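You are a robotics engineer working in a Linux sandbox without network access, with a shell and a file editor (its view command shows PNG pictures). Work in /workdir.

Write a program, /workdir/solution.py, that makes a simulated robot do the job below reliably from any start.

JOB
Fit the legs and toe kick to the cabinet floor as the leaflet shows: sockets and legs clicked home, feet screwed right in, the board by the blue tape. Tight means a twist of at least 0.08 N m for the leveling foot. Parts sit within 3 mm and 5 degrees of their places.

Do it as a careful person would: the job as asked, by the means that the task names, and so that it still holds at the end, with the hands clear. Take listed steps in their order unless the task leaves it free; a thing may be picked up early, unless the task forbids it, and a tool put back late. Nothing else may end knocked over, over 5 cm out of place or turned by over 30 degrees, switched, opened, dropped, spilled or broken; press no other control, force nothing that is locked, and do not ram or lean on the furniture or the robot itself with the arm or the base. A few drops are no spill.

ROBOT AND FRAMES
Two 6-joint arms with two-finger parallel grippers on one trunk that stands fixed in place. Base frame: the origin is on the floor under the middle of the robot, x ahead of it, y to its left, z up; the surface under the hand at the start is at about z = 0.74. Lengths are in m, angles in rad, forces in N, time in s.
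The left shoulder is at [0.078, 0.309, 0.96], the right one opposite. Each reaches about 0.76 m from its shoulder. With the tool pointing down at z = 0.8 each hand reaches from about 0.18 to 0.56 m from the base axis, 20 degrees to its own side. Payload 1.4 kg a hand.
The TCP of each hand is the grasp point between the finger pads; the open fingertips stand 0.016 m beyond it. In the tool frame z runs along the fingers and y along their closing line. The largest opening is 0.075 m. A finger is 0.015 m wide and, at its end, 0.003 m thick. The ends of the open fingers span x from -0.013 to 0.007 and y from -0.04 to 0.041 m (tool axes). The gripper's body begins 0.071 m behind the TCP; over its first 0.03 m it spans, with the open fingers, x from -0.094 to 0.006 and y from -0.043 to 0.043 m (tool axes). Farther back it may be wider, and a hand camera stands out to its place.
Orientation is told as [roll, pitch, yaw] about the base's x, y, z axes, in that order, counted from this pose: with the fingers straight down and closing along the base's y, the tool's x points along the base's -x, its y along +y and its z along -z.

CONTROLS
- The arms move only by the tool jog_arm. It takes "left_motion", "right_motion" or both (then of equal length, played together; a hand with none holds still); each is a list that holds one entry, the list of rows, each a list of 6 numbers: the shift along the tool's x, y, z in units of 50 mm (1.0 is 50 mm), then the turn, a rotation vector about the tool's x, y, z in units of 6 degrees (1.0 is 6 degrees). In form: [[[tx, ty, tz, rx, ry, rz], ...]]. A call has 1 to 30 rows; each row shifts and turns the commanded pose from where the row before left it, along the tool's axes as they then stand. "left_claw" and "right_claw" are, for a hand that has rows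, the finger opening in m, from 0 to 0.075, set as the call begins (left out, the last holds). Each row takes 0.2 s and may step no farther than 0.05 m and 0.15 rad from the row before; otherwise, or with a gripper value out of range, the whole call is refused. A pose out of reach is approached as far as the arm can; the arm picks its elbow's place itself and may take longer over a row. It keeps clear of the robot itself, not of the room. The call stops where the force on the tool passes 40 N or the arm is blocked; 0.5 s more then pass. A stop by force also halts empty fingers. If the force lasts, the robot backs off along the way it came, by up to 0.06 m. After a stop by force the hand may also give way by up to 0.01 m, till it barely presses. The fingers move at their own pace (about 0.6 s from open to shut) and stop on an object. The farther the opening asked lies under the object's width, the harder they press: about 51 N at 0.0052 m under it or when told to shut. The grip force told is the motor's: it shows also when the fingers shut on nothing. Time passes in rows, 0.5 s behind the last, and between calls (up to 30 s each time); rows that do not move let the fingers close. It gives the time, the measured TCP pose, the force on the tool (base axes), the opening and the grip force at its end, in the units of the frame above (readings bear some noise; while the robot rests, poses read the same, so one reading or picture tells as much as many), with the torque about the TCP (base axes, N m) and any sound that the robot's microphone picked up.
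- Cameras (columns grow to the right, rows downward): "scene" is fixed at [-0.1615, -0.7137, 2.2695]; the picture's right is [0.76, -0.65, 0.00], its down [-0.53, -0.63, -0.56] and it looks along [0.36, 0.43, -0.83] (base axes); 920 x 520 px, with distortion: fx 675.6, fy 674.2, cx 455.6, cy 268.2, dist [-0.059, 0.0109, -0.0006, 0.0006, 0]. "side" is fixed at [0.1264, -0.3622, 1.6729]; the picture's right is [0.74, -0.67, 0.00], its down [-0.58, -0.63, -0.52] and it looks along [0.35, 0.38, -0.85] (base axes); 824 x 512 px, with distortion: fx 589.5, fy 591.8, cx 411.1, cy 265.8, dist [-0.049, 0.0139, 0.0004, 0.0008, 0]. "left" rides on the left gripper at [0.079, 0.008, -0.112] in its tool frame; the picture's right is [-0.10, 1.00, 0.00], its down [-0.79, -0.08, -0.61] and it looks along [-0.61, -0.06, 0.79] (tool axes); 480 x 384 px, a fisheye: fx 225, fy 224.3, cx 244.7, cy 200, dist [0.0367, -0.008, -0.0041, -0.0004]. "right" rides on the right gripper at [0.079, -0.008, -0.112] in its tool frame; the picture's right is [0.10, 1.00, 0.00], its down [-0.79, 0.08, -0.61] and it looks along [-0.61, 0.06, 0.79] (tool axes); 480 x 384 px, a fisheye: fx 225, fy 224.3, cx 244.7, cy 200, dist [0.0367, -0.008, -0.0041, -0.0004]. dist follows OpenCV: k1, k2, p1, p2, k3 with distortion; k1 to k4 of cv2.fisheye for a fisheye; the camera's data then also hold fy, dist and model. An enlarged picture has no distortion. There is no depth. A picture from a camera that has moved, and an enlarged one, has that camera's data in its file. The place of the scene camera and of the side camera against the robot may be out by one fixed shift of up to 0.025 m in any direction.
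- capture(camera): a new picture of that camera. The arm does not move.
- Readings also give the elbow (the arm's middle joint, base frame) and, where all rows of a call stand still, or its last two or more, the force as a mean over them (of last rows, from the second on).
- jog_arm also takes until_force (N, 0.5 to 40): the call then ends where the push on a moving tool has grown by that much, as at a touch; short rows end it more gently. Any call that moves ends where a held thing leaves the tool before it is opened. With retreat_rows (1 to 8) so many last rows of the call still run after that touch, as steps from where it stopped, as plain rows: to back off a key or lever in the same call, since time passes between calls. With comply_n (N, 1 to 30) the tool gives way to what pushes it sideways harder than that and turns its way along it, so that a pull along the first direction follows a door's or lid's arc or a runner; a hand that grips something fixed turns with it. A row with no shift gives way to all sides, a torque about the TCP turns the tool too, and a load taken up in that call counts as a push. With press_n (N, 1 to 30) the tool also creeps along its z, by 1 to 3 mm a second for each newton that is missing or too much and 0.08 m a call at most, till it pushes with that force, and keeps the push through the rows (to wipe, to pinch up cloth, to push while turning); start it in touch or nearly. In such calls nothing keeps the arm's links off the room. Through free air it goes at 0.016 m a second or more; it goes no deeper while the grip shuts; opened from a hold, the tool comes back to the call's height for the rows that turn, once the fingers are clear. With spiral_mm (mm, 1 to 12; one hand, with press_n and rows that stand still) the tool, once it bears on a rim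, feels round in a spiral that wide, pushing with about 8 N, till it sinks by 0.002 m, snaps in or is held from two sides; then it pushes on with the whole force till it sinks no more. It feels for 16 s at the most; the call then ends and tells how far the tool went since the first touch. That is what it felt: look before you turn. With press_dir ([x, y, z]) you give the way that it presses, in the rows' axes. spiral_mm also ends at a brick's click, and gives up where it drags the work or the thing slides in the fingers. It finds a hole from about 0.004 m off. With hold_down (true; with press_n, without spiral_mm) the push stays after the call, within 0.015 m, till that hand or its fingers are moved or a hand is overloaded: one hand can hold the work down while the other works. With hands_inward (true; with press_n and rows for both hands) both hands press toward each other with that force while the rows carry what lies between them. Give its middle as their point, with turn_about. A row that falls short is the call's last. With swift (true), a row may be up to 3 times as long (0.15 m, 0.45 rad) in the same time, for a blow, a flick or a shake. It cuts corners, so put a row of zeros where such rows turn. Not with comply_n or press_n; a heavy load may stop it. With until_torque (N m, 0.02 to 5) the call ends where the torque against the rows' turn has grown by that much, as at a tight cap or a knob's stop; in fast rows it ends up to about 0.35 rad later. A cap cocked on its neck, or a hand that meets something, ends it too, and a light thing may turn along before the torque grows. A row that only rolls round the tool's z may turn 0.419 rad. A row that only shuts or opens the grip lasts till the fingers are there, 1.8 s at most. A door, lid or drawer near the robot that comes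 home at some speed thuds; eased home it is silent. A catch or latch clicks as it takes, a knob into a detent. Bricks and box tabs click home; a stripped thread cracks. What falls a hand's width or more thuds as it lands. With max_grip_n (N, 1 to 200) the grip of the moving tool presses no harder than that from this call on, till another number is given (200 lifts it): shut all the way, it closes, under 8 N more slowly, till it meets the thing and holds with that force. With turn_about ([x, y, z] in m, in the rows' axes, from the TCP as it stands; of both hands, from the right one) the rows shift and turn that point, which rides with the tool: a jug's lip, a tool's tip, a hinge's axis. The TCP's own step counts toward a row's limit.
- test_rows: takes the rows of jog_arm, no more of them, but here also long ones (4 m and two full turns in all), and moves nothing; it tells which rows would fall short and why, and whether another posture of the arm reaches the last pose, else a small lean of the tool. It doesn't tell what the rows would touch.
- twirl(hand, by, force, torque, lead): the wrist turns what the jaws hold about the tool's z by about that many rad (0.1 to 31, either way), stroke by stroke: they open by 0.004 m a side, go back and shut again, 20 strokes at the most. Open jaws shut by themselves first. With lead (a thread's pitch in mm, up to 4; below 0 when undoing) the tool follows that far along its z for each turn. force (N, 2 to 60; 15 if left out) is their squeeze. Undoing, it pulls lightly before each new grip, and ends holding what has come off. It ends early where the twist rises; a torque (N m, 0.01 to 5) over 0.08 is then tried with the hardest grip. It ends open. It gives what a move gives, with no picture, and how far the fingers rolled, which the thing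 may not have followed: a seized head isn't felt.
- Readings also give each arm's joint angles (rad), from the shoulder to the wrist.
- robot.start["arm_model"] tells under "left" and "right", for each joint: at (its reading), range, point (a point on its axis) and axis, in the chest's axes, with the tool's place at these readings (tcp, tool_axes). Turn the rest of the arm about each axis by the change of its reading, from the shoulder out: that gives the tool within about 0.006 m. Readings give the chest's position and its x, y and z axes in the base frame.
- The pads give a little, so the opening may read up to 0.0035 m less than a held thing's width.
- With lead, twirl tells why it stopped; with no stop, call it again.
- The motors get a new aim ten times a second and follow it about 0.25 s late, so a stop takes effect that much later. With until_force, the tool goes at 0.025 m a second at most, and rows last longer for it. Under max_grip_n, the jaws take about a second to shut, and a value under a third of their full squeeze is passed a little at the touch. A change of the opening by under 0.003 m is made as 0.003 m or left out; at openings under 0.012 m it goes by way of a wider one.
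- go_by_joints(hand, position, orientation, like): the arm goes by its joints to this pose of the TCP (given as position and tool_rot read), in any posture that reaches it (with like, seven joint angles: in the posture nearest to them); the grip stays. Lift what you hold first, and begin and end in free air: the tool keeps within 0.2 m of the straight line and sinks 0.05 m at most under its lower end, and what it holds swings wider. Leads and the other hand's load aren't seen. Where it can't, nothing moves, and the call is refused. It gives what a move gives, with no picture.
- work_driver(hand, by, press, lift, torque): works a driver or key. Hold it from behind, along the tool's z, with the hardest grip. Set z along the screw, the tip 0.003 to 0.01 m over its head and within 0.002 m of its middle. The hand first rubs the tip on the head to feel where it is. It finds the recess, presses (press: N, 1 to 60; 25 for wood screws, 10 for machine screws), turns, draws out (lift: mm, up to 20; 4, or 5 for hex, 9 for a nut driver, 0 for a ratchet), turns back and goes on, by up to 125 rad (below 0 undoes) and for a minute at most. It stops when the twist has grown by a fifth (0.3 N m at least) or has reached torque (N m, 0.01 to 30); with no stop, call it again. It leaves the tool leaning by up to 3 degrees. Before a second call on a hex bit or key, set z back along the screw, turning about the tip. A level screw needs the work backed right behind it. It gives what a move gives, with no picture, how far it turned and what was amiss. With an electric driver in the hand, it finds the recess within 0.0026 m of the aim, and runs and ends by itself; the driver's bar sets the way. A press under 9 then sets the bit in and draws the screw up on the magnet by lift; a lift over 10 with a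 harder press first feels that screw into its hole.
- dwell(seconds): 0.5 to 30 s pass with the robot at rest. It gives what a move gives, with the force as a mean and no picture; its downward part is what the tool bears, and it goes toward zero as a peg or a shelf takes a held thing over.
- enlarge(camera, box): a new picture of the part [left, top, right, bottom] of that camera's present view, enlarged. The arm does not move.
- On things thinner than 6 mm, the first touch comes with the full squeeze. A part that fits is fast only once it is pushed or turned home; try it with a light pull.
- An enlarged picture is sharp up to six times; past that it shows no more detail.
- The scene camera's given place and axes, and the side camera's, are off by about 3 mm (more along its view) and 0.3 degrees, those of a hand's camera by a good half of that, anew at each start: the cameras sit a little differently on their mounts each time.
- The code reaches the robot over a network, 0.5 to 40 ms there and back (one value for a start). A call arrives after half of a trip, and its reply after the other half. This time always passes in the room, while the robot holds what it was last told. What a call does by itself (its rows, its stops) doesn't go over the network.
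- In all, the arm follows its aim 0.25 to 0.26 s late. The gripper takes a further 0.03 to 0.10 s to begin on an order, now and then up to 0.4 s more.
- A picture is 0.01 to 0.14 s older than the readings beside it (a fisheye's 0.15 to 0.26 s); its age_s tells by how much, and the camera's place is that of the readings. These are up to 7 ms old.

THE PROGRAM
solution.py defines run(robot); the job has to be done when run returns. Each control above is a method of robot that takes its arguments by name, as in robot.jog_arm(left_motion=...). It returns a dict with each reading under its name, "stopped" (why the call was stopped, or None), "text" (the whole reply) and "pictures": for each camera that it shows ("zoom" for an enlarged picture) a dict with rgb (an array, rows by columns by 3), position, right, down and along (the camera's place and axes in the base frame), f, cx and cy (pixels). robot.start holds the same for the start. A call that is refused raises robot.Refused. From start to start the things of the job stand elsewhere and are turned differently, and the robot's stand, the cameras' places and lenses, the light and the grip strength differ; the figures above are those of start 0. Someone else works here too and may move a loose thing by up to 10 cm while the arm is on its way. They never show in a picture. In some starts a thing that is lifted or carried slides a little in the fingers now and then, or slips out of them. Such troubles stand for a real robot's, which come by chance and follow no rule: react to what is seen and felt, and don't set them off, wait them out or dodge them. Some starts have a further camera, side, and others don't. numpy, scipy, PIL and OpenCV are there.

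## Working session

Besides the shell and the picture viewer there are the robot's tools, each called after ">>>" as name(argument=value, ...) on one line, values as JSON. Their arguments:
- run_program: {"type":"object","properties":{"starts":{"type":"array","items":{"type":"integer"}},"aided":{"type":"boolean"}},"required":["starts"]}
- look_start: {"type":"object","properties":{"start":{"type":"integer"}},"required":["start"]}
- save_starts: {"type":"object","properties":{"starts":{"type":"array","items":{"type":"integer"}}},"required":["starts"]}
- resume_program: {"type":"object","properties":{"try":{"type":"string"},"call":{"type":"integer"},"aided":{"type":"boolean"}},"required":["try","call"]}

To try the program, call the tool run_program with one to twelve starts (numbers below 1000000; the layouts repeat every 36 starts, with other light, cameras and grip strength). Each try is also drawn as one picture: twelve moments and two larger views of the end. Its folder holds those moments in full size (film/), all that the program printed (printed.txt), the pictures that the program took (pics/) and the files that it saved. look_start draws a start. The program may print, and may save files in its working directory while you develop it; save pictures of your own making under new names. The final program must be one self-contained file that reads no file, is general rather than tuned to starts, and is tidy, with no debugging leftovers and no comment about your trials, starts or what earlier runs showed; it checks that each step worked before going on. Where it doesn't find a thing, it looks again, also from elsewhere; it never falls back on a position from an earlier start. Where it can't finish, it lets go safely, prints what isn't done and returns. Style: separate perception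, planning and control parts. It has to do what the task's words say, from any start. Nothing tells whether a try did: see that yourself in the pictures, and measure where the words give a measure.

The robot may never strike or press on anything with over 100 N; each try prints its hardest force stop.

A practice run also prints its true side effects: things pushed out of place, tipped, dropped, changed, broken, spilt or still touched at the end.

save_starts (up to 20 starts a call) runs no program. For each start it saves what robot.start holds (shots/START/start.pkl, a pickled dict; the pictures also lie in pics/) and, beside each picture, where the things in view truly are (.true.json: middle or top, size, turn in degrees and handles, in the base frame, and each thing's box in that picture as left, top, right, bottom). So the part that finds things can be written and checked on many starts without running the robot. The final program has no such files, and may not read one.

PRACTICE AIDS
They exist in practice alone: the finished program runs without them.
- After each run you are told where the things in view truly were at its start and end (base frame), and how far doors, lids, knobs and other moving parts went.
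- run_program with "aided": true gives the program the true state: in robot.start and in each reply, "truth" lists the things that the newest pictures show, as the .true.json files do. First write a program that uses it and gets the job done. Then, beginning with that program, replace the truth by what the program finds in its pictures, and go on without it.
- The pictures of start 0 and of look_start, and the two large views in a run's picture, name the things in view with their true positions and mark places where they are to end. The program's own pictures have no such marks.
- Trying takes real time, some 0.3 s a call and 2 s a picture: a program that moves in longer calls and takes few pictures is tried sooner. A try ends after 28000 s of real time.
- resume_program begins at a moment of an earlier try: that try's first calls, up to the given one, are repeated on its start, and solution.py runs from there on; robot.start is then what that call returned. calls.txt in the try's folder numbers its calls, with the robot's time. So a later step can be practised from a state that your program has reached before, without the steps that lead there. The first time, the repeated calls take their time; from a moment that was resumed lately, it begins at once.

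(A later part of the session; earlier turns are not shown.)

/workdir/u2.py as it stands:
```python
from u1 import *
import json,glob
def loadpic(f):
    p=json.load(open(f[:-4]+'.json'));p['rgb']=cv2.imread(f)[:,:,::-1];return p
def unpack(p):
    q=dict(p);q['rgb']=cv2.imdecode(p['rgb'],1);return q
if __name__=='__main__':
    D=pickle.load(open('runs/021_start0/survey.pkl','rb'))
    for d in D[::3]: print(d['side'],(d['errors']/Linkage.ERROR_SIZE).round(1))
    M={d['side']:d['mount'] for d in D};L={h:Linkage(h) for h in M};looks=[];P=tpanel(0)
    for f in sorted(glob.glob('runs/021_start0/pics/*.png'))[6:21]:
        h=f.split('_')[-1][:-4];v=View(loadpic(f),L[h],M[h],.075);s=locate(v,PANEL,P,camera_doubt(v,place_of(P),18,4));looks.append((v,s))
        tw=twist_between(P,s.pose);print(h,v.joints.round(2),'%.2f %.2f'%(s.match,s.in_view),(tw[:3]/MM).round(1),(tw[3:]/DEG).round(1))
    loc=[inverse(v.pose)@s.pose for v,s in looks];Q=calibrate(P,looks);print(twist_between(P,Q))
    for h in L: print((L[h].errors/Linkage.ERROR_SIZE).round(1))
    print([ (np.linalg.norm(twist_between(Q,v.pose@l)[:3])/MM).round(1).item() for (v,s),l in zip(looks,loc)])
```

```bash
cd /workdir; cat src/e_job.py
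```

```text
class Scout:
    """Moves the arms through free air and keeps the world model true with their cameras."""

    # Spots to look at, in the panel's frame, and the kinds of part that are laid out there.
    PART_SPOTS = [((-0.33, -0.04), (SOCKET, LEG)), ((-0.33, 0.18), (SOCKET, LEG)), ((0.35, -0.04), (FOOT, CLIP)), ((0.35, 0.18), (FOOT, CLIP))]
    # Looks that show an arm's errors: place along the panel, distance, and bearing, slant and roll in degrees.
    TRIAL_LOOKS = [(0.05, 0.42, 0, 30, 0), (0.1, 0.33, 35, 25, -35), (0.1, 0.33, -35, 25, 35), (0.12, 0.3, 0, 55, 0),
                   (0.1, 0.3, 20, 10, 70), (0.1, 0.3, -20, 10, -70), (0.14, 0.26, 0, 15, 0), (0.24, 0.3, 0, 35, 0)]

    def __init__(self, world, arms, planner):
        self.world, self.arms, self.planner = world, arms, planner

    def park(self, arm):
        if np.abs(arm.joints - PARKED).max() > 0.1:
            arm.travel(*self.planner.route(arm, PARKED, arm.width))

    def go(self, arm, joints, claw=None, alone=True, exact=True):
        """Bring an arm to these joint angles, or near them; the other one first gets out of the way."""
        if self.world.panel:
            self.world.move_panel(level(self.world.panel.pose, PANEL_Z))
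        for other in self.arms:
            if alone and other is not arm and not other.load:
                self.park(other)
        if not arm.travel(*self.planner.route(arm, joints, max(arm.width, claw or 0)), claw) and exact:
            raise Setback(f"the {arm.side} arm fell short of its goal")

    def look_at(self, point, distance, arms=None, alone=True, **wishes):
        """Bring the best placed free hand's camera to bear on a point; returns the arm and its view, or None twice."""
        choices = [(*self.planner.viewpoint(arm, point, distance, alone=alone, **wishes), arm) for arm in arms or self.arms if not arm.load]
        _, joints, arm = min(choices, key=lambda choice: choice[0])
        if joints is None:
            return None, None
        self.go(arm, joints, WIDEST, alone, exact=False)
        return arm, arm.view()

    def post_watcher(self, arm, point, distance, slant, hiders=()):
        """Have the other hand's camera look along the panel at a point where this arm works; returns that other arm."""
        watcher = next(other for other in self.arms if other is not arm)
        outward = point - watcher.linkage.base
        along = self.world.panel.pose[:3, 0] * np.sign(self.world.panel.pose[:3, 0] @ (arm.linkage.base - watcher.linkage.base))
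        hiders = [*hiders, *arm.body()] + [thing for thing in self.world.things() if thing.shape in (BOARD, LEAFLET, FOOT)]
        bearing = np.clip(wrap(np.arctan2(along[1], along[0]) - np.arctan2(outward[1], outward[0])), -60 * DEG, 60 * DEG)
        if not self.look_at(point, distance, [watcher], False, bearing=bearing, slant=slant, hiders=hiders)[1]:
            raise Setback(f"the {watcher.side} hand finds no place from which to watch")
        return watcher

    def on_panel(self, x, y, z=0.0):
        return apply(self.world.panel.pose, np.array([x, y, z]))

    # ---------------------------------------------------------------- the panel

    def find_panel(self):
        """Look over the table until the panel shows; returns the view and the sighting."""
        for slant, spot, arm in itertools.product((25, 40), [(0.42, 0.15), (0.42, -0.05), (0.42, 0.35)], self.arms):
            view = None if arm.load else self.look_at(np.r_[spot, PANEL_Z], 0.5, [arm], slant=slant * DEG)[1]
            if view:
                sightings = [locate(view, PANEL, guess, camera_doubt(view, place_of(guess), 15, 3) + doubt(8, 1.5))
                             for guess in guess_panel(view)]
                best = max(sightings, key=lambda sighting: sighting.match * sighting.in_view)
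                if best.good(0.6 if self.world.fitted else 0.7, 0.45):
                    return view, best
        raise Setback("the cabinet floor is not to be seen")

    def learn_arms(self):
        """Find the panel, and learn from looks at it where each hand truly is."""
        looks = [self.find_panel()]
        panel = self.world.panel = Thing(PANEL, calibrate(looks[0][1].pose, looks))
        self.guard_leaflet(panel.pose @ shift(0, 0.16, 0))
        for arm in sorted(self.arms, key=lambda arm: arm.linkage is not looks[0][0].linkage):
            side = np.sign(apply(inverse(panel.pose), arm.linkage.base)[0])
            for along, distance, *angles in self.TRIAL_LOOKS:
                wishes = dict(zip(("bearing", "slant", "roll"), np.array(angles) * DEG))
                view = self.look_at(self.on_panel(side * along, 0), distance, [arm], **wishes)[1]
                if view:
                    known = sum(seen.linkage is arm.linkage for seen, _ in looks)
                    unsure = camera_doubt(view, place_of(panel.pose), *((18, 4), (12, 2.5), (7, 1.5))[min(known, 2)])
                    sighting = locate(view, PANEL, panel.pose, unsure)
                    if sighting.good(0.7, 0.3):
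                        looks.append((view, sighting))
                        panel.pose = calibrate(panel.pose, looks)
            if sum(view.linkage is arm.linkage for view, _ in looks) < 3:
                raise Setback(f"the {arm.side} hand has too poor a view of the cabinet floor")

    def check_panel(self):
        """Look whether the panel has been moved, with the hands kept high."""
        with self.world.hands_over(0.12):
            arm, view = self.look_at(place_of(self.world.panel.pose), 0.42)
            if not view or not self.match_panel(arm, view):
                self.world.move_panel(self.find_panel()[1].pose)

    def in_the_way(self, arm, without=()):
        """The things that may hide something from an arm's camera."""
        for other in self.arms:
            if other.load:
                other.load.thing.pose = other.pose @ other.load.seat
        things = self.world.things() + [other.load.thing for other in self.arms if other.load]
        things += [part for other in self.arms if other is not arm for part in other.body()]
        return [thing for thing in things if thing not in without and thing.shape not in (PANEL, RACK, LEAFLET)]

    def match_panel(self, arm, view):
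        """Set the panel, with all that is fitted to it, where this view shows it; returns the sighting, or None."""
        guess, others = self.world.panel.pose, self.in_the_way(arm)
        for slide in (3, 14):
            unsure = camera_doubt(view, place_of(guess), 4, 0.8) + doubt((slide, slide, 0.1), (0.1, 0.1, slide / 4))
            sighting = locate(view, PANEL, guess, unsure, others)
            if sighting.good(0.62, 0.08):
                self.world.move_panel(sighting.pose)
                return sighting
        return None

    def sight_panel(self, arm, view):
        sighting = self.match_panel(arm, view)
        if not sighting:
            raise Setback("the cabinet floor is not where it was")
        return sighting

    # ---------------------------------------------------------------- the board and the leaflet

    def guard_leaflet(self, board_pose):
        """Keep the hands out of all the room behind the board in which the leaflet may stand."""
        self.world.fixtures = [thing for thing in self.world.fixtures if thing.shape is not LEAFLET] + [
            Thing(LEAFLET, level(board_pose, TABLE_Z) @ shift(x, 0.045, 0) @ LEAFLET_LEAN) for x in (-0.1, 0.1)]

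    def find_board(self):
        """Look for the board behind the panel, and else on it. It is measured against the panel."""
        self.world.loose = [thing for thing in self.world.loose if thing.shape is not BOARD]
        for distance, slant in ((0.42, 35), (0.5, 50), (0.35, 20)):
            arm, view = self.look_at(self.on_panel(0, 0.17), distance, slant=slant * DEG)
            if view and self.match_panel(arm, view):
                panel, others = self.world.panel.pose, self.in_the_way(arm)
                spots = itertools.product((0, -0.08, 0.08), (0.2, 0.16, 0.25, 0.3))
                guesses = [panel @ shift(x, y, TABLE_Z - PANEL_Z) for x, y in spots]
                for guess in guesses + [self.world.home(BOARD, None), panel] * bool(self.world.fitted):
                    sighting = locate(view, BOARD, guess, doubt((25, 18, 1), (0.7, 0.3, 5), panel), others)
                    if sighting.good(0.62, 0.25):
                        self.world.move_panel(level(panel, PANEL_Z))
                        self.world.loose.append(Thing(BOARD, self.world.panel.pose @ inverse(panel) @ sighting.pose))
                        return self.world.loose[-1]
        raise Setback("the board is not to be seen")

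    def find_leaflet(self, board):
        frame = level(board.pose, TABLE_Z)
        self.guard_leaflet(frame)
        view = self.look_at(apply(frame, np.array([0, 0.14, 0.15])), 0.55, slant=65 * DEG)[1]
        if view:
            unsure = doubt((18, 15, 2), (1.5, 0.4, 4), frame)
            best = max((locate(view, LEAFLET, frame @ shift(x, 0.06, 0) @ LEAFLET_LEAN, unsure, [board]) for x in np.arange(-0.16, 0.17, 0.04)),
                       key=lambda sighting: sighting.match * sighting.in_view ** 0.3)
            if best.good(0.55, 0.25):
                self.world.fixtures = [thing for thing in self.world.fixtures if thing.shape is not LEAFLET] + [Thing(LEAFLET, best.pose)]

    # ---------------------------------------------------------------- the small parts

    def survey(self):
        """Find everything that is laid out on the table."""
        self.world.loose = []
        self.find_leaflet(self.find_board())
        for spot, shapes in self.PART_SPOTS:
            self.look_over(self.on_panel(*spot), shapes)
        rack = find_rack(self.world.panel, self.world.at_hand(SOCKET))
        if rack is not None:
            self.world.fixtures += [Thing(RACK, rack), Thing(RACK, rack @ shift(RACK_SPAN, 0, 0))]
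        self.find_missing()
        self.world.ground = TABLE_Z

    def missing(self):
        held = [arm.load.thing.shape for arm in self.arms if arm.load]
        return [shape for shape in (SOCKET, LEG, FOOT, CLIP) if self.world.missing(shape) > held.count(shape)]

    def find_missing(self, rounds=2):
        """Look for parts that are not accounted for: where one was last seen, then everywhere, and again from other sides."""
        near, self.world.last_seen = self.world.last_seen, None
        spots = [self.on_panel(x, y) for (x, y), _ in self.PART_SPOTS] + [self.on_panel(x, y) for x in (-0.12, 0.12) for y in (-0.04, 0.18)]
        if near is not None:
            spots = [np.r_[near[:2], PANEL_Z]] + sorted(spots, key=lambda spot: np.linalg.norm(spot - near))
        with self.world.hands_over(0.08):
            for attempt, spot in itertools.product(range(rounds), spots):
                if self.missing():
                    bearing, slant = self.planner.random.uniform((-50, -10), (50, 45)) if attempt else (0, 22)
                    self.look_over(spot, self.missing(), bearing=bearing * DEG, slant=slant * DEG)

    def look_into(self, shape, hole):
        """See whether a part that was lost over its place stands in it."""
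        home, near = self.world.home(shape, hole), self.world.last_seen
        if not self.world.missing(shape) or near is not None and np.linalg.norm((near - place_of(home))[:2]) > 60 * MM:
            return
        arm, view = self.look_at(apply(home, shape.middle), 0.3, slant=45 * DEG)
        if view:
            self.sight_panel(arm, view)
            guess, others = self.world.home(shape, hole) @ shift(0, 0, 6 * MM), self.in_the_way(arm)
            zoom = arm.view(apply(guess, shape.middle), shape.radius + 30 * MM)
            sighting = locate(zoom, shape, guess, doubt((1.5, 1.5, 5), (3, 3, 12)), others)
            if sighting.good(0.7, 0.25) and has_colour(zoom, shape, sighting.pose, others):
                self.world.loose.append(Thing(shape, sighting.pose))

    def look_over(self, spot, shapes, **wishes):
        """Enlarge each blot of the right colour round a spot, and note the parts that are found."""
        arm, view = self.look_at(spot, 0.36, **wishes)
        for group in ((SOCKET, LEG), (FOOT,), (CLIP,)) if view else ():
            tried = []
            while len(tried) < 12 and set(group) & set(shapes) & set(self.missing()):
                others = self.in_the_way(arm)
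                known = others + [thing for thing in self.world.fixtures if thing.shape is LEAFLET and CLIP not in group]
                seeds = [seed for seed in blobs(view, group[0], spot, 0.25, known)
                         if self.on_table(seed) and all(np.linalg.norm(seed - old) > 18 * MM for old in tried)]
                if not seeds:
                    break
                tried.append(seeds[0])
                support = self.world.support(seeds[0])
                seed = view.on_plane(view.project(seeds[0]), support + 22 * MM)
                zoom = arm.view(seed, 0.085)
                thing = identify(zoom, group, seed, support, others)
                if thing and thing.shape in self.missing() and all(np.linalg.norm(thing.middle - other.middle) > 25 * MM for other in others):
                    self.world.loose.append(thing)
                    if not thing.ends_known:
                        tell_ends(zoom, thing, others)

    def on_table(self, point):
        x, y, _ = apply(inverse(self.world.panel.pose), point)
        return -0.56 < x < 0.62 and -0.26 < y < 0.44

    def sight(self, arm, thing, again=False):
        """Measure a loose thing anew, with less doubt if that is done again. If it is gone, strike it off."""
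        shape, others, millimetres = thing.shape, self.in_the_way(arm, [thing]), 2.0 if again else 4.0
        view = arm.view(thing.middle, shape.radius + 25 * MM)
        unsure = camera_doubt(view, thing.middle, millimetres, 0.6) + doubt((millimetres, millimetres, 0.5), (0.6, 0.6, millimetres))
        sighting = locate(view, shape, thing.pose, unsure, others)
        if sighting.match < 0.7 and (not again or sighting.match < 0.5):
            other = identify(view, [shape], thing.middle, self.world.support(thing.middle), others, sighting.match + 0.15)
            if other:
                thing.pose, thing.ends_known = other.pose, other.ends_known
                raise Setback(f"a {shape.name} lies otherwise than it seemed")
        strayed = np.linalg.norm(apply(sighting.pose, shape.middle) - thing.middle) > 12 * MM
        if not sighting.good(0.65 if strayed else 0.5, 0.1) or strayed and not has_colour(view, shape, sighting.pose, others):
            self.world.lose(thing)
            raise Setback(f"a {shape.name} is not where it was")
        thing.pose = sighting.pose
        if not thing.ends_known:
            tell_ends(view, thing, others)

    def learn_ends(self, leg):
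        """Look along a leg until it shows which of its ends is open."""
        axis = leg.pose[:3, 2]
        for aside, slant in itertools.product((0, 25, -25), (50, 35, 65)):
            if not leg.ends_known:
                arm = min(self.arms, key=lambda arm: np.linalg.norm(leg.middle - arm.linkage.base))
                bearing = wrap(2 * (np.arctan2(axis[1], axis[0]) - np.arctan2(*(leg.middle - arm.linkage.base)[1::-1]))) / 2
                if self.look_at(leg.middle, 0.26, [arm], bearing=bearing + aside * DEG, slant=slant * DEG)[1]:
                    self.sight(arm, leg)

    # ---------------------------------------------------------------- the work in hand

    def sight_load(self, arm, margin, view=None):
        """Measure how the held part sits between the fingers; returns whether the view shows it.

        It keeps its seat unless another one fits the picture better by the margin.
        """
        load, shape = arm.load, arm.load.thing.shape
        others, guess = self.in_the_way(arm, [load.thing]), arm.pose @ load.seat
        view = view or arm.view(load.thing.middle, shape.radius + 15 * MM)

        def unsure(slide):
            spin = doubt(0.1, (0.1, 0.1, 4 * slide), guess)
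            return doubt((2.5 * slide, min(1.5, 3 * slide), 2.5 * slide), (slide, 4 * slide, slide), arm.pose) + spin

        best = refine(view, shape, guess, guess, unsure(0.12 if margin else 0.6), others)
        if margin:
            best.pose = guess
        for slide, lead in ((1, margin + 0.04), (3.5, max(margin, 0.25))):
            if best.match + best.detail + lead < 1.95:
                other = locate(view, shape, guess, unsure(slide), others)
                if other.match + other.detail > max(best.match + best.detail + lead, 1.25):
                    best = other
        if best.good(0.55, 0.08):
            load.seat, load.thing.pose = inverse(arm.pose) @ best.pose, best.pose
        return best.good(0.55, 0.08)

    def sight_fitted(self, arm, view, thing, lean=1.0, rise=0.3, spin=0.1):
        """Measure a fitted part, which may lean about its hole, stand high or be turned by so many degrees and millimetres."""
        unsure = pivot_doubt((thing.middle - place_of(self.world.panel.pose)) * UP, (1, 1, rise), (lean, lean, spin)) + doubt(0.5, 0.05)
        sighting = locate(view, thing.shape, thing.pose, unsure, self.in_the_way(arm, [thing]))
        if sighting.good(0.5, 0.05):
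            thing.pose = sighting.pose
        return sighting.good(0.5, 0.05)

    def gauge(self, arm, hole, lean):
        """Measure the held part and what is to take it, which may lean by so many degrees; returns the part's home."""
        shape = arm.load.thing.shape
        panel = self.sight_panel(arm, arm.view())
        home = self.world.home(shape, hole)
        top, bottom = apply(arm.load.thing.pose, 2 * shape.middle[2] * UP), apply(home, (DEPTH[shape] - 20 * MM) * UP)
        zoom = arm.view((top + bottom) / 2, np.linalg.norm(top - bottom) / 2 + 35 * MM)
        self.sight_load(arm, 0.4, zoom)
        if shape is SOCKET:
            closer = refine(zoom, PANEL, panel.pose, panel.pose, panel.covariance, self.in_the_way(arm))
            if closer.good(0.6, 0):
                self.world.move_panel(closer.pose)
            return self.world.home(shape, hole)
        receiver = self.world.fitted[RECEIVER[shape], hole]
        receiver.pose = self.world.home(receiver.shape, hole)
        self.sight_fitted(arm, zoom, receiver, lean)
        home = home @ turn("z", CLIP_LEAD)
        return spun_like(receiver.pose @ shift(0, 0, HOME_HEIGHT[shape] - HOME_HEIGHT[receiver.shape]), home)

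    def height_of_fitted(self, arm, shape, hole, rise=3.0):
        """Measure a part in its place; returns how far it stands over its home, or None if it is not seen there."""
        thing = self.world.fitted[shape, hole]
        self.sight_panel(arm, arm.view())
        before = thing.pose
        if not self.sight_fitted(arm, arm.view(thing.middle, shape.radius + 25 * MM), thing, 1.2, rise, 3.0):
            return None
        if shape.round:
            thing.pose = spun_like(thing.pose, before)
        return apply(inverse(self.world.home(shape, hole)), thing.middle)[2] - shape.middle[2]

    def check_clicked(self):
        """After a pop, look which of the parts that were clicked in has come out."""
        for arm in self.arms:
            arm.pops = 0
        for hole in HOLES:
            shape = next((shape for shape in (LEG, SOCKET) if (shape, hole) in self.world.fitted), None)
            arm = shape and (FOOT, hole) not in self.world.fitted and self.look_at(self.world.fitted[shape, hole].middle, 0.3, slant=45 * DEG)[0]
            if arm:
                height = self.height_of_fitted(arm, shape, hole)
                if height is None or height > 2.5 * MM:
                    self.world.unfit(shape, hole)

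    def clip_turn(self, watcher, hole):
        """The clockwise angle that takes a fitted clip to its home; None if its channel is hidden."""
        self.sight_panel(watcher, watcher.view())
        clip, home = self.world.fitted[CLIP, hole], self.world.home(CLIP, hole)
        zoom = watcher.view(apply(home, CLIP.middle), 75 * MM)
        pose = find_channel(zoom, home, self.in_the_way(watcher, [clip]))
        if pose is None:
            return None
        clip.pose = pose
        self.sight_fitted(watcher, zoom, clip, lean=0.3, spin=4)
        return yaw_of(inverse(home) @ clip.pose)

    def gauge_board(self, board, eyes, millimetres=5.0):
        """Measure the board against the panel with these arms' cameras; returns whether it was made out.

        The pose that the last of them sees is noted.
        """
        unsure, seen = doubt(np.array([1.6, 0.8, 1]) * millimetres, (2, 2.5, 1), self.world.panel.pose), False
        local = inverse(self.world.panel.pose) @ board.pose
        for eye in eyes:
            view = eye.view() if eye.load else eye.view(self.on_panel(0, 0.06, 0.03), 0.27)
            self.sight_panel(eye, view)
            sighting = locate(view, BOARD, self.world.panel.pose @ local, unsure, self.in_the_way(eye, [board]))
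            if sighting.good(0.5, 0.05):
                local, unsure, seen = inverse(self.world.panel.pose) @ sighting.pose, sighting.covariance + doubt(0.4, 0.1), True
        board.pose = self.world.panel.pose @ local
        return seen

    def gauge_held_board(self, arm, watcher):
        """Measure the held board with the other hand's camera and then with the holding hand's own; returns its home."""
        load = arm.load
        self.sight_panel(arm, arm.view())
        load.thing.pose = arm.pose @ load.seat
        if not self.gauge_board(load.thing, [watcher, arm]):
            raise Setback("the board in the hand can't be made out")
        load.seat = inverse(arm.pose) @ load.thing.pose
        return self.world.home(BOARD, None)
```

```bash
cd /workdir; sed -n 1,260p src/b_see.py
```

```text
# ======================================================================================
# Perception
# ======================================================================================


def picture_pose(picture):
    """The pose of a picture's camera, as the robot reads it."""
    pose = shift(*picture["position"])
    pose[:3, :3] = Rotation.from_matrix(np.c_[picture["right"], picture["down"], picture["along"]]).as_matrix()
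    return pose


class View:
    """A picture from a hand camera; mount is the camera's pose in the tool frame."""

    def __init__(self, picture, linkage, mount, opening):
        self.linkage, self.mount = linkage, mount
        self.joints = linkage.backward(picture_pose(picture) @ inverse(mount))
        self.rgb = np.asarray(picture["rgb"], np.float32)
        self.log = np.log(self.rgb + 10)
        self.focal = np.array([picture["f"], picture.get("fy") or picture["f"]])
        self.centre = np.array([picture["cx"], picture["cy"]])
        self.fisheye = picture["dist"] if picture.get("model") == "fisheye" else None
        self.size = np.array(self.rgb.shape[1::-1])
        self.update_pose()
        self.open = self._open_pixels(opening)

    def update_pose(self):
        self.pose = self.linkage.camera_pose(self.joints, self.mount)
        self.eye = place_of(self.pose)

    def _bent(self, angle):
        return angle * np.polyval([*self.fisheye[::-1], 1.0], angle ** 2)

    def pixels_of(self, local):
        if self.fisheye is None:
            return self.centre + self.focal * local[..., :2] / np.maximum(local[..., 2:], 1e-3)
        off_axis = np.hypot(local[..., 0], local[..., 1]) + 1e-12
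        angle = np.minimum(np.arctan2(off_axis, local[..., 2]), 1.5)
        return self.centre + self.focal * local[..., :2] * (self._bent(angle) / off_axis)[..., None]

    def project(self, points):
        return self.pixels_of((points - self.eye) @ self.pose[:3, :3])

    def on_plane(self, pixels, height):
        """Where the rays of these pixels meet a level plane."""
        flat = (np.asarray(pixels, float) - self.centre) / self.focal
        if self.fisheye is not None:
            angles = np.linspace(0, 1.5, 150)
            flat = unit(flat) * np.tan(np.interp(np.linalg.norm(flat, axis=-1, keepdims=True), self._bent(angles), angles))
        rays = np.concatenate([flat, np.ones_like(flat[..., :1])], -1) @ self.pose[:3, :3].T
        return self.eye + rays * (height - self.eye[2]) / np.minimum(rays[..., 2:], -1e-3)

    def scale(self, point):
        """Pixels per metre at a point."""
        return self.focal[0] / np.linalg.norm(point - self.eye)

    def fill(self, mask, pixels, value):
        hull = cv2.convexHull(np.clip(pixels, -4000, 4000).round().astype(np.int32))
        cv2.fillConvexPoly(mask, hull, value)

    def _open_pixels(self, opening):
        """Mask of the pixels that show neither the robot's hand nor the rim of the lens."""
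        mask = np.zeros(self.rgb.shape[:2], np.uint8)
        mask[3:-3, 3:-3] = 1
        if self.fisheye is not None:
            mask &= cv2.circle(np.zeros_like(mask), tuple(int(c) for c in self.centre), int(1.1 * self.focal[0]), 1, -1)
        bodies = [HAND_BODY.corners()]
        for side, outline in itertools.product((-1, 1), (FINGER[:4], FINGER[2:6], FINGER[4:])):
            x, z, thickness = outline.T
            bodies.append(np.vstack([np.c_[x, side * (opening / 2 + out), z] for out in (0 * x, thickness)]))
        for corners in bodies:
            padded = (corners[:, None] + 2.5 * MM * np.vstack([np.eye(3), -np.eye(3)])).reshape(-1, 3)
            spans = (corners[:, None] + corners[None]).reshape(-1, 3) / 2
            self.fill(mask, self.pixels_of(apply(inverse(self.mount), np.vstack([padded, spans]))), 0)
        return mask.astype(np.float32)

    def shows(self, points, others=(), tints=None):
        """Which points are in the picture, not hidden by the hand or the others, and not seen against those tints."""
        seen = sample(self.open, self.project(points)) > 0.5
        rays = points - self.eye
        for thing in others:
            if np.linalg.norm(np.cross(unit(rays), thing.middle - self.eye), axis=1).min(initial=1) < 1.1 * thing.shape.radius:
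                entry = thing.shape.entry(apply(inverse(thing.pose), self.eye), rays @ thing.pose[:3, :3], -1 * MM)
                seen &= entry > (9.0 if np.array_equal(thing.shape.tints, tints) else 0.985)
        return seen

    def cover(self, mask, thing, value):
        for solid in thing.shape.solids:
            self.fill(mask, self.project(apply(thing.pose, solid.corners())), value)


def sample(image, pixels):
    """Image values at an array of pixel places; zero outside the image."""
    if pixels.size == 0:
        return np.zeros(pixels.shape[:-1] + image.shape[2:])
    grid = pixels.reshape(-1, pixels.shape[-2] if pixels.ndim > 1 else 1, 2).astype(np.float32)
    return cv2.remap(image, grid, None, cv2.INTER_LINEAR).reshape(pixels.shape[:-1] + image.shape[2:])


class Outline:
    """The edges of a shape that a view should show, and how they move in it when the shape moves."""

    def __init__(self, view, shape, pose, others=()):
        eye = apply(inverse(pose), view.eye)
        edges = np.vstack([shape.edges] + [self._flanks(solid, eye, shape.spacing) for solid in shape.solids if solid.round])
        rays = edges[:, :3] - eye
        if shape.flat:
            side = edges[:, 2] * (np.cross(edges[:, 3:], UP) * rays).sum(1) * view.focal[0] / (rays ** 2).sum(1)
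            seen = (edges[:, 2] == 0) | (side > 3)  # a lower edge shows where the side over it is some pixels wide
        else:
            seen = shape.entry(eye, rays, 0.3 * MM) > 1
        seen &= np.linalg.norm(np.cross(edges[:, 3:], unit(rays)), axis=1) > 0.2
        self.expected = np.count_nonzero(seen)
        seen &= view.shows(apply(pose, edges[:, :3]), others, shape.tints)
        edges, rays = edges[seen], rays[seen]
        across = np.cross(edges[:, 3:], UP) if shape.flat else unit(np.cross(edges[:, 3:], rays))
        if shape.flat:
            self.border = np.ones(len(edges), bool)
        else:
            ahead, behind = (np.isfinite(shape.entry(eye, rays + side * 1.2 * MM * across)) for side in (1, -1))
            self.border = ahead != behind
            across[ahead & ~behind] *= -1
        self.view, self.shape = view, shape
        self.points, self.tangents, self.across = edges[:, :3], edges[:, 3:], across
        self.move_to(pose)

    @staticmethod
    def _flanks(solid, eye, spacing):
        """The two lines along which the sight grazes a cylinder."""
        radius, (bottom, top) = solid.half[0] / MM, (solid.middle[2] + np.array([-1, 1]) * solid.half[2]) / MM
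        spread = np.arccos(min(1.0, solid.half[0] / (np.hypot(*eye[:2]) + 1e-9)))
        feet = [radius * np.array([np.cos(a), np.sin(a)]) for a in np.arctan2(eye[1], eye[0]) + np.array([-spread, spread])]
        return np.vstack([line((*foot, bottom), (*foot, top), spacing) for foot in feet])[:None if spread > 0.2 else 0]

    def move_to(self, pose):
        """Project the edges anew; flow tells how their pixels follow a twist about the shape's middle."""
        points, rotation = apply(pose, self.points), pose[:3, :3]
        self.pixels = self.view.project(points)
        slope = np.stack([self.view.project(points + 1e-5 * axis) - self.pixels for axis in np.eye(3)], -1) / 1e-5
        tangents = unit(np.einsum("nij,nj->ni", slope, self.tangents @ rotation.T))
        self.normals = tangents[:, ::-1] * [1, -1]
        self.normals *= np.sign(np.einsum("ni,nij,nj->n", self.normals, slope, self.across @ rotation.T))[:, None]
        levers = points - apply(pose, self.shape.middle)
        self.flow = np.concatenate([slope, np.cross(levers[:, None], slope)], -1)
        self.normal_flow = np.einsum("ni,nij->nj", self.normals, self.flow)


@dataclass
class Sighting:
    pose: np.ndarray
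    covariance: np.ndarray
    match: float  # share of the edges in view, or of the border alone, that the picture bears out
    detail: float  # that share of all those edges
    in_view: float  # share of the edges that nothing hides

    def good(self, match=0.55, in_view=0.25):
        return self.match >= match and self.in_view >= in_view


def doubt(millimetres, degrees, frame=np.eye(4)):
    """Covariance of a twist from its standard deviations along and about a frame's axes."""
    axes = np.kron(np.eye(2), frame[:3, :3])
    sizes = np.r_[np.broadcast_to(millimetres, 3) * MM, np.broadcast_to(degrees, 3) * DEG]
    return axes @ np.diag(sizes ** 2) @ axes.T


def search(view, shape, pose, covariance, others=(), rounds=7, count=500):
    """Coarse pose: draw poses round the guess and close in on those whose border has the most contrast."""
    outline = Outline(view, shape, pose, others)
    if np.count_nonzero(outline.border) < 10:
        return pose, 0.0
    random = np.random.default_rng(0)
    tinted = view.log @ shape.tints.T
    scale = view.scale(apply(pose, shape.middle))
    reaches = np.maximum(np.array([1.3, shape.spacing * (4.8 if shape.flat else 1.6)]) * MM * scale, [1.5, 2.0])
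    information, spread, total, best = inverse(covariance), 2.0 * covariance, np.zeros(6), 0.0
    for _ in range(rounds):
        used = np.flatnonzero(outline.border)
        used = used[::1 + len(used) // 160]
        twists = random.standard_normal((count, 6)) @ np.linalg.cholesky(spread).T
        twists[0] = 0
        reach = np.clip(0.7 * np.sqrt(np.mean((twists @ outline.normal_flow[used].T) ** 2)), *reaches)
        image = np.atleast_3d(cv2.blur(tinted, (2 * int(0.7 * reach) + 1,) * 2))
        pixels = outline.pixels[used] + (twists @ outline.flow[used].reshape(-1, 6).T).reshape(count, -1, 2)
        inner, outer = pixels - reach * outline.normals[used], pixels + reach * outline.normals[used]
        contrast = np.tanh(1.3 * (sample(image, inner) - sample(image, outer)).max(-1))
        scores = (contrast * sample(view.open, inner) * sample(view.open, outer)).mean(1)
        order = np.argsort(0.004 * np.einsum("ni,ij,nj->n", twists + total, information, twists + total) - scores)
        elite = twists[order[:count // 16]]
        step, best = elite[:len(elite) // 3].mean(0), scores[order[0]]
        spread = 1.3 * (elite - step).T @ (elite - step) / len(elite) + 0.04 * spread
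        pose, total = moved(pose, step, apply(pose, shape.middle)), total + step
        outline.move_to(pose)
    return pose, float(best)


def find_edges(view, outline, reach):
    """Offset along each normal to the best edge within reach, and how clear that edge is."""
    steps = np.arange(-reach - 3, reach + 3.01, 0.5)
    colours = sample(view.rgb, outline.pixels[:, None] + steps[:, None] * outline.normals[:, None]) + 10
    light = colours ** 1.6
    slope = np.linalg.norm(gaussian_filter1d(light, 1.6, axis=1, order=1), axis=2)
    change = gaussian_filter1d(np.log(colours), 1.6, axis=1, order=1) * 5
    contrast = np.where(outline.border[:, None], outline.shape.contrast(-change), 1.2 * np.linalg.norm(change, axis=2))
    peaks = np.zeros(slope.shape, bool)
    peaks[:, 1:-1] = (slope[:, 1:-1] >= slope[:, :-2]) & (slope[:, 1:-1] > slope[:, 2:])
    merit = peaks * (np.abs(steps) <= reach) * np.clip(contrast, 0, 0.8) * (1 - 0.5 * (steps / reach) ** 2)
    rows, best = np.arange(len(merit)), np.clip(merit.argmax(1), 1, len(steps) - 2)
    before, at, after = (slope[rows, best + k] for k in (-1, 0, 1))
    offsets = steps[best] + 0.25 * np.clip((before - after) / np.minimum(before - 2 * at + after, -1e-6), -1, 1)
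    return offsets, np.clip((merit[rows, best] - 0.08) / 0.2, 0, 1)


def refine(view, shape, pose, guess, covariance, others=()):
    """Exact pose: fit the shape's edges to those of the picture, starting near them."""
    information = inverse(covariance)
    grain = max(0.6, 0.35 * MM * view.scale(apply(pose, shape.middle)))
    centred = shift(*shape.middle)
    for width in (4.0, 2.5, 1.6, 1.0, 1.0):
        outline = Outline(view, shape, pose, others)
        if np.count_nonzero(outline.border) < 10:
            return Sighting(guess, covariance, 0.0, 0.0, 0.0)
        offsets, clear = find_edges(view, outline, round(2 * width * grain) + 1)
        trust = 1 / (1 + clear.sum() / (40 if shape.flat else 12)) / grain ** 2  # neighbouring points err alike
        flow, strayed, twist = outline.normal_flow, twist_between(guess @ centred, pose @ centred), np.zeros(6)
        for _ in range(4):
            misses = offsets - flow @ twist
            weights = trust * clear * np.where(outline.border, 1, 0.6) / (1 + (misses / (width * grain)) ** 2) ** 2
            normal = flow.T @ (flow * weights[:, None]) + information
            twist = np.linalg.solve(normal, flow.T @ (weights * offsets) - information @ strayed)
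        pose = moved(pose, twist, apply(pose, shape.middle))
    hits = (np.abs(offsets - flow @ twist) < 1.6 * grain) & (clear > 0.4)
    plain = outline.points[:, 2] == 0 if shape.flat else outline.border
    return Sighting(pose, inverse(normal), max(hits[plain].sum() / max(plain.sum(), 1), hits.mean()), hits.mean(), len(hits) / outline.expected)


def locate(view, shape, guess, covariance, others=()):
    """Where a thing is that should be near the guess."""
    starts = [search(view, shape, guess, covariance, others)[0], guess]
    sightings = [refine(view, shape, starts[0], guess, covariance, others)]
    if sightings[0].detail < 0.97 if shape.flat else sightings[0].match < 0.85:
        starts[0] = search(view, shape, guess, 2 * covariance, others, rounds=9, count=1200)[0]
        sightings += [refine(view, shape, start, guess, covariance, others) for start in starts]
    return max(sightings, key=lambda sighting: (sighting.match + sighting.detail) * min(sighting.in_view, 0.5) ** 0.3)


def carried(lever):
    """The matrix that takes a twist about one point to the same twist about a point that lies the lever away."""
    matrix = np.eye(6)
    matrix[:3, 3:] = np.cross(np.eye(3), lever).T
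    return matrix


def pivot_doubt(lever, millimetres, degrees):
    """Covariance of a thing's twist when it may shift, and turn about a pivot from which it lies the lever away."""
    return carried(lever) @ doubt(millimetres, degrees) @ carried(lever).T
```

```bash
cd /workdir; cat dev_head.py dev_main.py dev_b.py; cat w0.py; ls runs | tail -30; ls runs/038*; cat ed.py
```

```text
# ---------------------------------------------------------------- dev
import pickle,time,sys,traceback
np.set_printoptions(precision=4,suppress=True,linewidth=200)
class Spy:
    def __init__(s,robot):
        s.r=robot;s.start=robot.start;s.Refused=robot.Refused;s.n=0;s.truth=robot.start.get('truth');s.clock=robot.start.get('clock',0);s.pic=None;s.npic=0;s.last=None
    def __getattr__(s,name):
        f=getattr(s.r,name)
        def g(**k):
            assert s.n<G.get('cap',3000),'cap';r=f(**k);s.n+=1;s.clock=r.get('clock',s.clock);s.last=r
            if r.get('pictures'): s.pic=list(r['pictures'].values())[0];s.truth=r.get('truth');s.npic+=1
            return r
        return g
def packed(p):
    q=dict(p);q['rgb']=cv2.imencode('.jpg',np.asarray(p['rgb'],np.uint8),[cv2.IMWRITE_JPEG_QUALITY,97,cv2.IMWRITE_JPEG_SAMPLING_FACTOR,cv2.IMWRITE_JPEG_SAMPLING_FACTOR_444])[1];return q
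def guarded(f):
    def g(robot):
        try: f(robot)
        except Exception as e:
            tb=traceback.extract_tb(e.__traceback__);print('CRASH',repr(e),[(t.name,t.lineno) for t in tb[-4:]])
    return g

import io,functools,os
LOG=open('log.txt','w');G={}
def log(*a):
    s=G.get('spy');print('%4d %6.1f'%((s.n,s.clock) if s else (0,0)),*a,file=LOG,flush=True)
def mm(v): return '['+' '.join('%.1f'%x for x in np.ravel(v)/MM)+']'
def dg(v): return '['+' '.join('%.1f'%x for x in np.ravel(v)/DEG)+']'
def tw(a,b): t=twist_between(a,b);return mm(t[:3])+dg(t[3:])
def brief(x):
    if isinstance(x,Arm): return x.side
    if isinstance(x,Shape): return x.name
    if isinstance(x,Thing): return '%s@%s/%.0f'%(x.shape.name,mm(x.middle),lean_of(x.pose)/DEG)
    if isinstance(x,Move): return '%s %s c%.1f lean%.0f al%.0f %s'%(x.arm.side,brief(x.thing),x.cost,np.arccos(-(x.thing.pose@x.grasp)[2,2].clip(-1,1))/DEG,np.arccos(-x.grasp[2,2].clip(-1,1))/DEG,'final' if x.final else 'stage'+mm(place_of(x.goal)))
    if isinstance(x,(str,int,bool)): return str(x)
    if isinstance(x,float): return '%.4f'%x
    return ''
def trace(cls,name,after=None,before=True):
    f=getattr(cls,name)
    @functools.wraps(f)
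    def g(self,*a,**k):
        if before: log(name,*[b for b in map(brief,a) if b])
        r=f(self,*a,**k)
        if after:
            t=after(self,r,*a)
            if t: log('   ',name,'>',t)
        return r
    setattr(cls,name,g)
SHAPES={s.name:s for s in (CLIP_RING,CLIP_CHANNEL,PANEL,SOCKET,LEG,FOOT,CLIP,BOARD,LEAFLET,RACK,ROBOT_BEAM,HAND,LINK)}
class Pk(pickle.Pickler):
    def persistent_id(s,o):
        if isinstance(o,Shape): return o.name
        if isinstance(o,Spy): return 'spy'
        if isinstance(o,View) : return 'view'
class Up(pickle.Unpickler):
    def persistent_load(s,i): return G['spy'] if i=='spy' else None if i=='view' else SHAPES[i]
    def find_class(s,m,n): return globals()[n] if n in globals() and m.split('.')[0] not in('numpy','builtins') else super().find_class(m,n)
def state(job):
    return dict(world=job.world.__dict__,arms=[{**a.__dict__,'linkage':a.linkage.errors} for a in job.arms])
def flat(o):
    if isinstance(o,(Thing,Load)):
        if id(o) not in flat.seen: flat.seen[id(o)]=('OBJ',type(o).__name__,id(o),{k:flat(v) for k,v in o.__dict__.items()})
        return flat.seen[id(o)]
    if isinstance(o,Shape): return ('SHAPE',o.name)
    if isinstance(o,(Spy,View)): return None
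    if isinstance(o,dict): return ('DICT',[(flat(k),flat(v)) for k,v in o.items()])
    if isinstance(o,list): return [flat(v) for v in o]
    if isinstance(o,tuple): return ('TUP',[flat(v) for v in o])
    return o
def unflat(o,seen):
    if isinstance(o,list): return [unflat(v,seen) for v in o]
    if not isinstance(o,tuple): return o
    if o[0]=='SHAPE': return SHAPES[o[1]]
    if o[0]=='DICT': return {unflat(k,seen):unflat(v,seen) for k,v in o[1]}
    if o[0]=='TUP': return tuple(unflat(v,seen) for v in o[1])
    if o[2] not in seen: seen[o[2]]=globals()[o[1]](**{k:unflat(v,seen) for k,v in o[3].items()})
    return seen[o[2]]
STATES={};CALLS=[]
def checkpoint(job,tag=''):
    flat.seen={};STATES[G['spy'].n]=pickle.dumps(flat(state(job)));pickle.dump(STATES,open('states.pkl','wb'));log('CHECKPOINT',tag)
def restore(job,folder,n):
    st=unflat(pickle.loads(pickle.load(open(folder+'/states.pkl','rb'))[n]),{})
    job.world.__dict__.update(st['world'])
    for a,d in zip(job.arms,st['arms']):
        a.linkage.errors=d['linkage']
        for k in d:
            if k not in('robot','linkage','lens'): setattr(a,k,d[k])
_cap=Spy.__getattr__
def _spy(s,name):
    g=_cap(s,name)
    def h(**k):
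        r=g(**k)
        if name in('capture','enlarge'): s.cam=k['camera']
        elif r.get('stopped') or r.get('heard'): log('      !',str(r.get('stopped'))[15:75],'|',r.get('heard'),[r.get(h+'_force') for h in('left','right') if h+'_motion' in k] if r.get('heard') else '')
        if name=='jog_arm' and 'job' in G:
            a=[a for a in G['job'].arms if a.side+'_motion' in k][0];CALLS.append((s.n,a.side,a.aim,k,{x:y for x,y in r.items() if x.startswith(a.side) or x in('stopped','heard')},sys._getframe(3).f_code.co_name))
        return r
    return h
Spy.__getattr__=_spy
def pic(): return '#%d'%(G['spy'].npic+G.get('pic0',0))
VIEWS=[]
_locate=locate
def locate(view,shape,guess,cov,others=()):
    s=_locate(view,shape,guess,cov,others)
    if G.get('verbose'):
        log('      see',pic(),shape.name,'m%.2f d%.2f v%.2f'%(s.match,s.detail,s.in_view),tw(guess@shift(*shape.middle),s.pose@shift(*shape.middle)))
        VIEWS.append(dict(n=G['spy'].n,pic=G['spy'].npic+G.get('pic0',0),side='left' if view.linkage.sense<0 else 'right',errors=view.linkage.errors.copy(),mount=view.mount,width=[a.width for a in G['job'].arms if a.linkage is view.linkage][0],shape=shape.name,guess=guess.copy(),cov=cov,pose=s.pose.copy(),others=[(o.shape.name,o.pose.copy()) for o in others]))
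    return s
_print=print
def print(*a,**k):
    if 'file' not in k: log('PRINT',*a)
    _print(*a,**k)
def tru(job,hole,names=('leveling foot','cabinet leg','leg socket','toe kick clip')):
    T=G['spy'].truth
    if not T: return ''
    T=T['things'] if isinstance(T,dict) else T
    f=[t for t in T if t['name']=='cabinet floor']
    if f: G['tp']=f[0]
    f=G.get('tp')
    if not f: return ''
    P=shift(*f['centre'][:2],PANEL_Z)@turn('z',f['yaw']*DEG);out=[]
    for t in T:
        p=apply(inverse(P),np.array(t['centre']))/MM
        if hole is None:
            if t['name']=='toe kick board': out.append('board%s t%s y%.0f'%(mm(p*MM),t['tilt'],wrap((t['yaw']-f['yaw'])*DEG)/DEG))
        elif t['name'] in names and np.hypot(*(p[:2]-HOLES[hole]))<25:
            out.append('%s(%.0f %.0f %.0f t%s y%.0f)'%(t['name'].split()[-1],*(p[:2]-HOLES[hole]),p[2],t['tilt'],wrap((t['yaw']-f['yaw'])*DEG)/DEG))
    return ' T:'+' '.join(out)
def true_seat(arm):
    T=G['spy'].truth
    if not T or not arm.load: return ''
    T=T['things'] if isinstance(T,dict) else T
    th=arm.load.thing;c=[t for t in T if t['name'].split()[-1]==th.shape.name]
    if not c: return ''
    t=min(c,key=lambda t:np.linalg.norm(t['centre']-th.middle))
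    return ' T%s t%s/%.0f'%(mm(t['centre']-th.middle),t['tilt'],lean_of(th.pose)/DEG)
def setup(robot):
    spy=G['spy']=Spy(robot);job=G['job']=Job(spy)
    for n in('take','press_again','set_down','rake','pull_panel','insert','screw','let_go','back_off','put_aside','take_board','insert_board','tighten_with_clip','straighten','lift_off'):
        if hasattr(Fitter,n): trace(Fitter,n)
    trace(Fitter,'stroke',lambda s,r,c,hole,*a:'%.0f tw %.2f add %.2f'%(s.world.turned[hole]/DEG,c.twists[-1],c.added_twist),False)
    trace(Fitter,'foot_height',lambda s,r,arm,hole,*a:'h %.1f off%s'%(r/MM,mm(apply(inverse(s.world.home(FOOT,hole)),s.world.fitted[FOOT,hole].middle)[:2]))+tru(job,hole),False)
    trace(Fitter,'leave',None)
    trace(Scout,'height_of_fitted',lambda s,r,arm,shape,hole,*a:'' if shape is FOOT else 'h %s'%(r and round(r/MM,1))+tru(job,hole),False)
    trace(Arm,'unwind')
    trace(Crank,'miss',lambda s,r,*a:'@%.0f '%(s.angle/DEG)+mm(r[:3])+dg(r[3:]),False)
    trace(Crank,'swing',lambda s,r,*a:s.push and '@%.0f F%s T%s'%(s.angle/DEG,s.arm.force.round(0),s.arm.torque),False)
    def after_go(s,r,depth,force=0,*a):
        t='%.1f/%.0fN%s d %.1f off%s F%s T%s'%(depth/MM,force,' wig' if a else '',s.depth/MM,tw(shift(*s.depth*s.down)@s.start@shift(*s.point),s.arm.pose@shift(*s.point)),s.arm.force.round(0),s.arm.torque)
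        if G.get('flex') and force>=10:
            v=s.arm.view();W=job.world;g=W.panel.pose;x=_locate(v,PANEL,g,camera_doubt(v,place_of(g),5,1.5),job.scout.in_the_way(s.arm))
            true=g@inverse(x.pose)@s.arm.linkage.true_pose(s.arm.joints);t+=' cam'+tw(s.arm.pose,true)
            G.setdefault('FLEX',[]).append((s.arm.side,s.arm.linkage.errors.copy(),s.arm.joints,true,s.arm.force,s.arm.torque,force,x.match,s.point));pickle.dump(G['FLEX'],open('flex.pkl','wb'))
        return t
    trace(Plunge,'go',after_go,False)
    trace(Fitter,'close_in',lambda s,r,arm,th,g,*a:tw(th.pose@g,arm.pose),False)
    trace(Scout,'gauge',lambda s,r,arm,hole,*a:tw(spun_like(r,arm.load.thing.pose) if arm.load.thing.shape.round else r,arm.load.thing.pose)+' rl%.1f'%(lean_of(r,s.world.panel.pose)/DEG)+tru(job,hole),False)
    f4=Scout.sight_load
    def sight_load(s,arm,margin,*a):
        old=arm.load.seat.copy();r=f4(s,arm,margin,*a);mid=shift(*arm.load.thing.shape.middle)
        if not r or np.abs(old-arm.load.seat).max()>1e-6: log('   seat',margin,r,tw(old@mid,arm.load.seat@mid),true_seat(arm))
        return r
    Scout.sight_load=sight_load
    trace(Scout,'check_panel',lambda s,r:mm(place_of(s.world.panel.pose))+'%.1f'%(yaw_of(s.world.panel.pose)/DEG),False)
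    trace(Arm,'grip',lambda s,r,*a:'w %.1f'%(s.width/MM),False)
    for n in('find_missing','learn_ends','find_board','find_panel','check_panel'): trace(Scout,n,lambda s,r,*a:'',n!='learn_ends')
    f=Job.bring
    def bring(self,shape,hole,*a):
        checkpoint(self,'%s %s'%(shape.name,hole));return f(self,shape,hole,*a)
    Job.bring=bring
    trace(Scout,'clip_turn',lambda s,r,w,hole:('None' if r is None else '%.1f'%(r/DEG))+' @%.0f'%(s.world.turned[hole]/DEG)+tru(job,hole,('toe kick clip','leveling foot')),False)
    trace(Scout,'post_watcher',lambda s,r,arm,p,*a:mm(apply(inverse(s.world.panel.pose),place_of(r.pose@r.mount))),False)
    trace(Scout,'gauge_board',lambda s,r,b,*a:tw(np.eye(4),inverse(s.world.home(BOARD,None))@b.pose)+tru(job,None) if b in s.world.fitted.values() else '',False)
    trace(Scout,'gauge_held_board',lambda s,r,arm,w:tw(np.eye(4),inverse(r)@arm.load.thing.pose)+' F'+str(arm.force.round(0))+tru(job,None),False)
    def after_fb(s,r):
        return tw(np.eye(4),inverse(s.world.panel.pose)@r.pose)+tru(job,None)
    trace(Scout,'find_board',after_fb,False)
    f3=Job.fit_board
    def fit_board(self,*a): checkpoint(job,'board');return f3(self,*a)
    Job.fit_board=fit_board
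    f2=Fitter.screw
    def screw(self,*a): checkpoint(job,'screw');return f2(self,*a)
    Fitter.screw=screw
    return job
def finish(job):
    checkpoint(job,'end');pickle.dump(VIEWS,open('views.pkl','wb'));pickle.dump(CALLS,open('calls.pkl','wb'))
    _print('t %.0f n %d fitted %d'%(G['spy'].clock,G['spy'].n,len(job.world.fitted)))
@guarded
def run(robot):
    job=setup(robot);G['cap']=800
    try:
        if job.persist(job.prepare):
            for t in job.world.loose: log(brief(t),t.ends_known)
            log('panel',mm(place_of(job.world.panel.pose)),'%.1f'%(yaw_of(job.world.panel.pose)/DEG),[mm(a.linkage.errors[8:11]) for a in job.arms],len([t for t in job.world.fixtures if t.shape is LEAFLET]))
            G['verbose']=1;checkpoint(job,'room');job.TRIES=4
            globals()['CLIP_LEAD']=0.0
            if job.persist(job.make_room) and all(job.persist(job.fit,sh,h) for sh in(SOCKET,CLIP) for h in CLIP_HOLES):
                W=job.world
                for sh in (LEG,FOOT):
                    for h in HOLES: W.fitted[sh,h]=Thing(sh,W.home(sh,h))
                job.persist(job.fit_board)
        if not job.persist(job.withdraw): job.give_up()
    finally: finish(job)
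from u2 import *
import os
SHAPES={s.name:s for s in (CLIP_RING,CLIP_CHANNEL,PANEL,SOCKET,LEG,FOOT,CLIP,BOARD,LEAFLET,RACK,ROBOT_BEAM,HAND,LINK)}
def rundir(r): return sorted(glob.glob('/workdir/runs/%s*'%r),key=len)[0]
def pics(r): return sorted([f for f in glob.glob(rundir(r)+'/pics/*.png') if not os.path.basename(f).startswith('000_')],key=lambda f:int(os.path.basename(f).split('_')[0]))
def views(r): return pickle.load(open(rundir(r)+'/views.pkl','rb'))
def remake(r,d):
    L=Linkage(d['side']);L.errors=d['errors'];v=View(loadpic(pics(r)[d['pic']-1]),L,d['mount'],d['width'])
    return v,SHAPES[d['shape']],[Thing(SHAPES[n],p) for n,p in d['others']]
def show(r,ks,n=3,name='a',size=400):
    V=views(r);ims=[]
    for k in ks:
        ds=[d for d in V if d['pic']==k]
        if ds:
            X=[(remake(r,d),d) for d in ds];v=X[0][0][0];im=draw(v,[(x[1],d['pose'],x[2]) for x,d in X],size/v.size[1])
        else: im=cv2.imread(pics(r)[k-1]);im=cv2.resize(im,None,fx=size/im.shape[0],fy=size/im.shape[0],interpolation=cv2.INTER_AREA)
        cv2.putText(im,str(k),(5,20),0,.7,(0,0,255),2);ims.append(im)
    sheet(ims,n,name)
if __name__=='__main__':
    import sys;show(sys.argv[1],eval(sys.argv[2]),*map(eval,sys.argv[3:4]),size=int(sys.argv[4]) if len(sys.argv)>4 else 400)
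030_start47
030_start51
030_start53
030_start57
030_start63
030_start64
031_start0
031_start21
031_start23
031_start25
031_start27
031_start5
032_start1
032_start10
032_start11
032_start13
032_start14
032_start16
032_start17
032_start2
032_start21
032_start25
032_start6
032_start8
033_start11
034_start11
035_start11
036_start11
037_start11
038_start11
calls.pkl
calls.txt
film
film.png
log.txt
pics
printed.txt
solution.py
states.pkl
views.pkl
import re
def sub(p,a,b,n=1):
    p='/workdir/src/'+p if '.' in p and not p.startswith('dev') else '/workdir/'+p
    s=open(p).read();assert s.count(a)>=1,('missing',a[:60]);assert n==0 or s.count(a)==n,('count',s.count(a),a[:60]);open(p,'w').write(s.replace(a,b))
def method(p,name,new):
    """replace a def (method or function) by new text"""
    p='/workdir/src/'+p;L=open(p).read().split('\n')
    idx=[i for i,l in enumerate(L) if re.match(r'\s*def %s\('%name,l)];assert len(idx)==1,(name,idx)
    i=idx[0];ind=len(L[i])-len(L[i].lstrip());j=i+1
    while j<len(L) and (not L[j].strip() or len(L[j])-len(L[j].lstrip())>ind): j+=1
    while not L[j-1].strip(): j-=1
    while L[i-1].strip().startswith('@'): i-=1
    if not new.strip(): j+=1
    L[i:j]=new.strip('\n').split('\n') if new.strip() else [];open(p,'w').write('\n'.join(L))
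```

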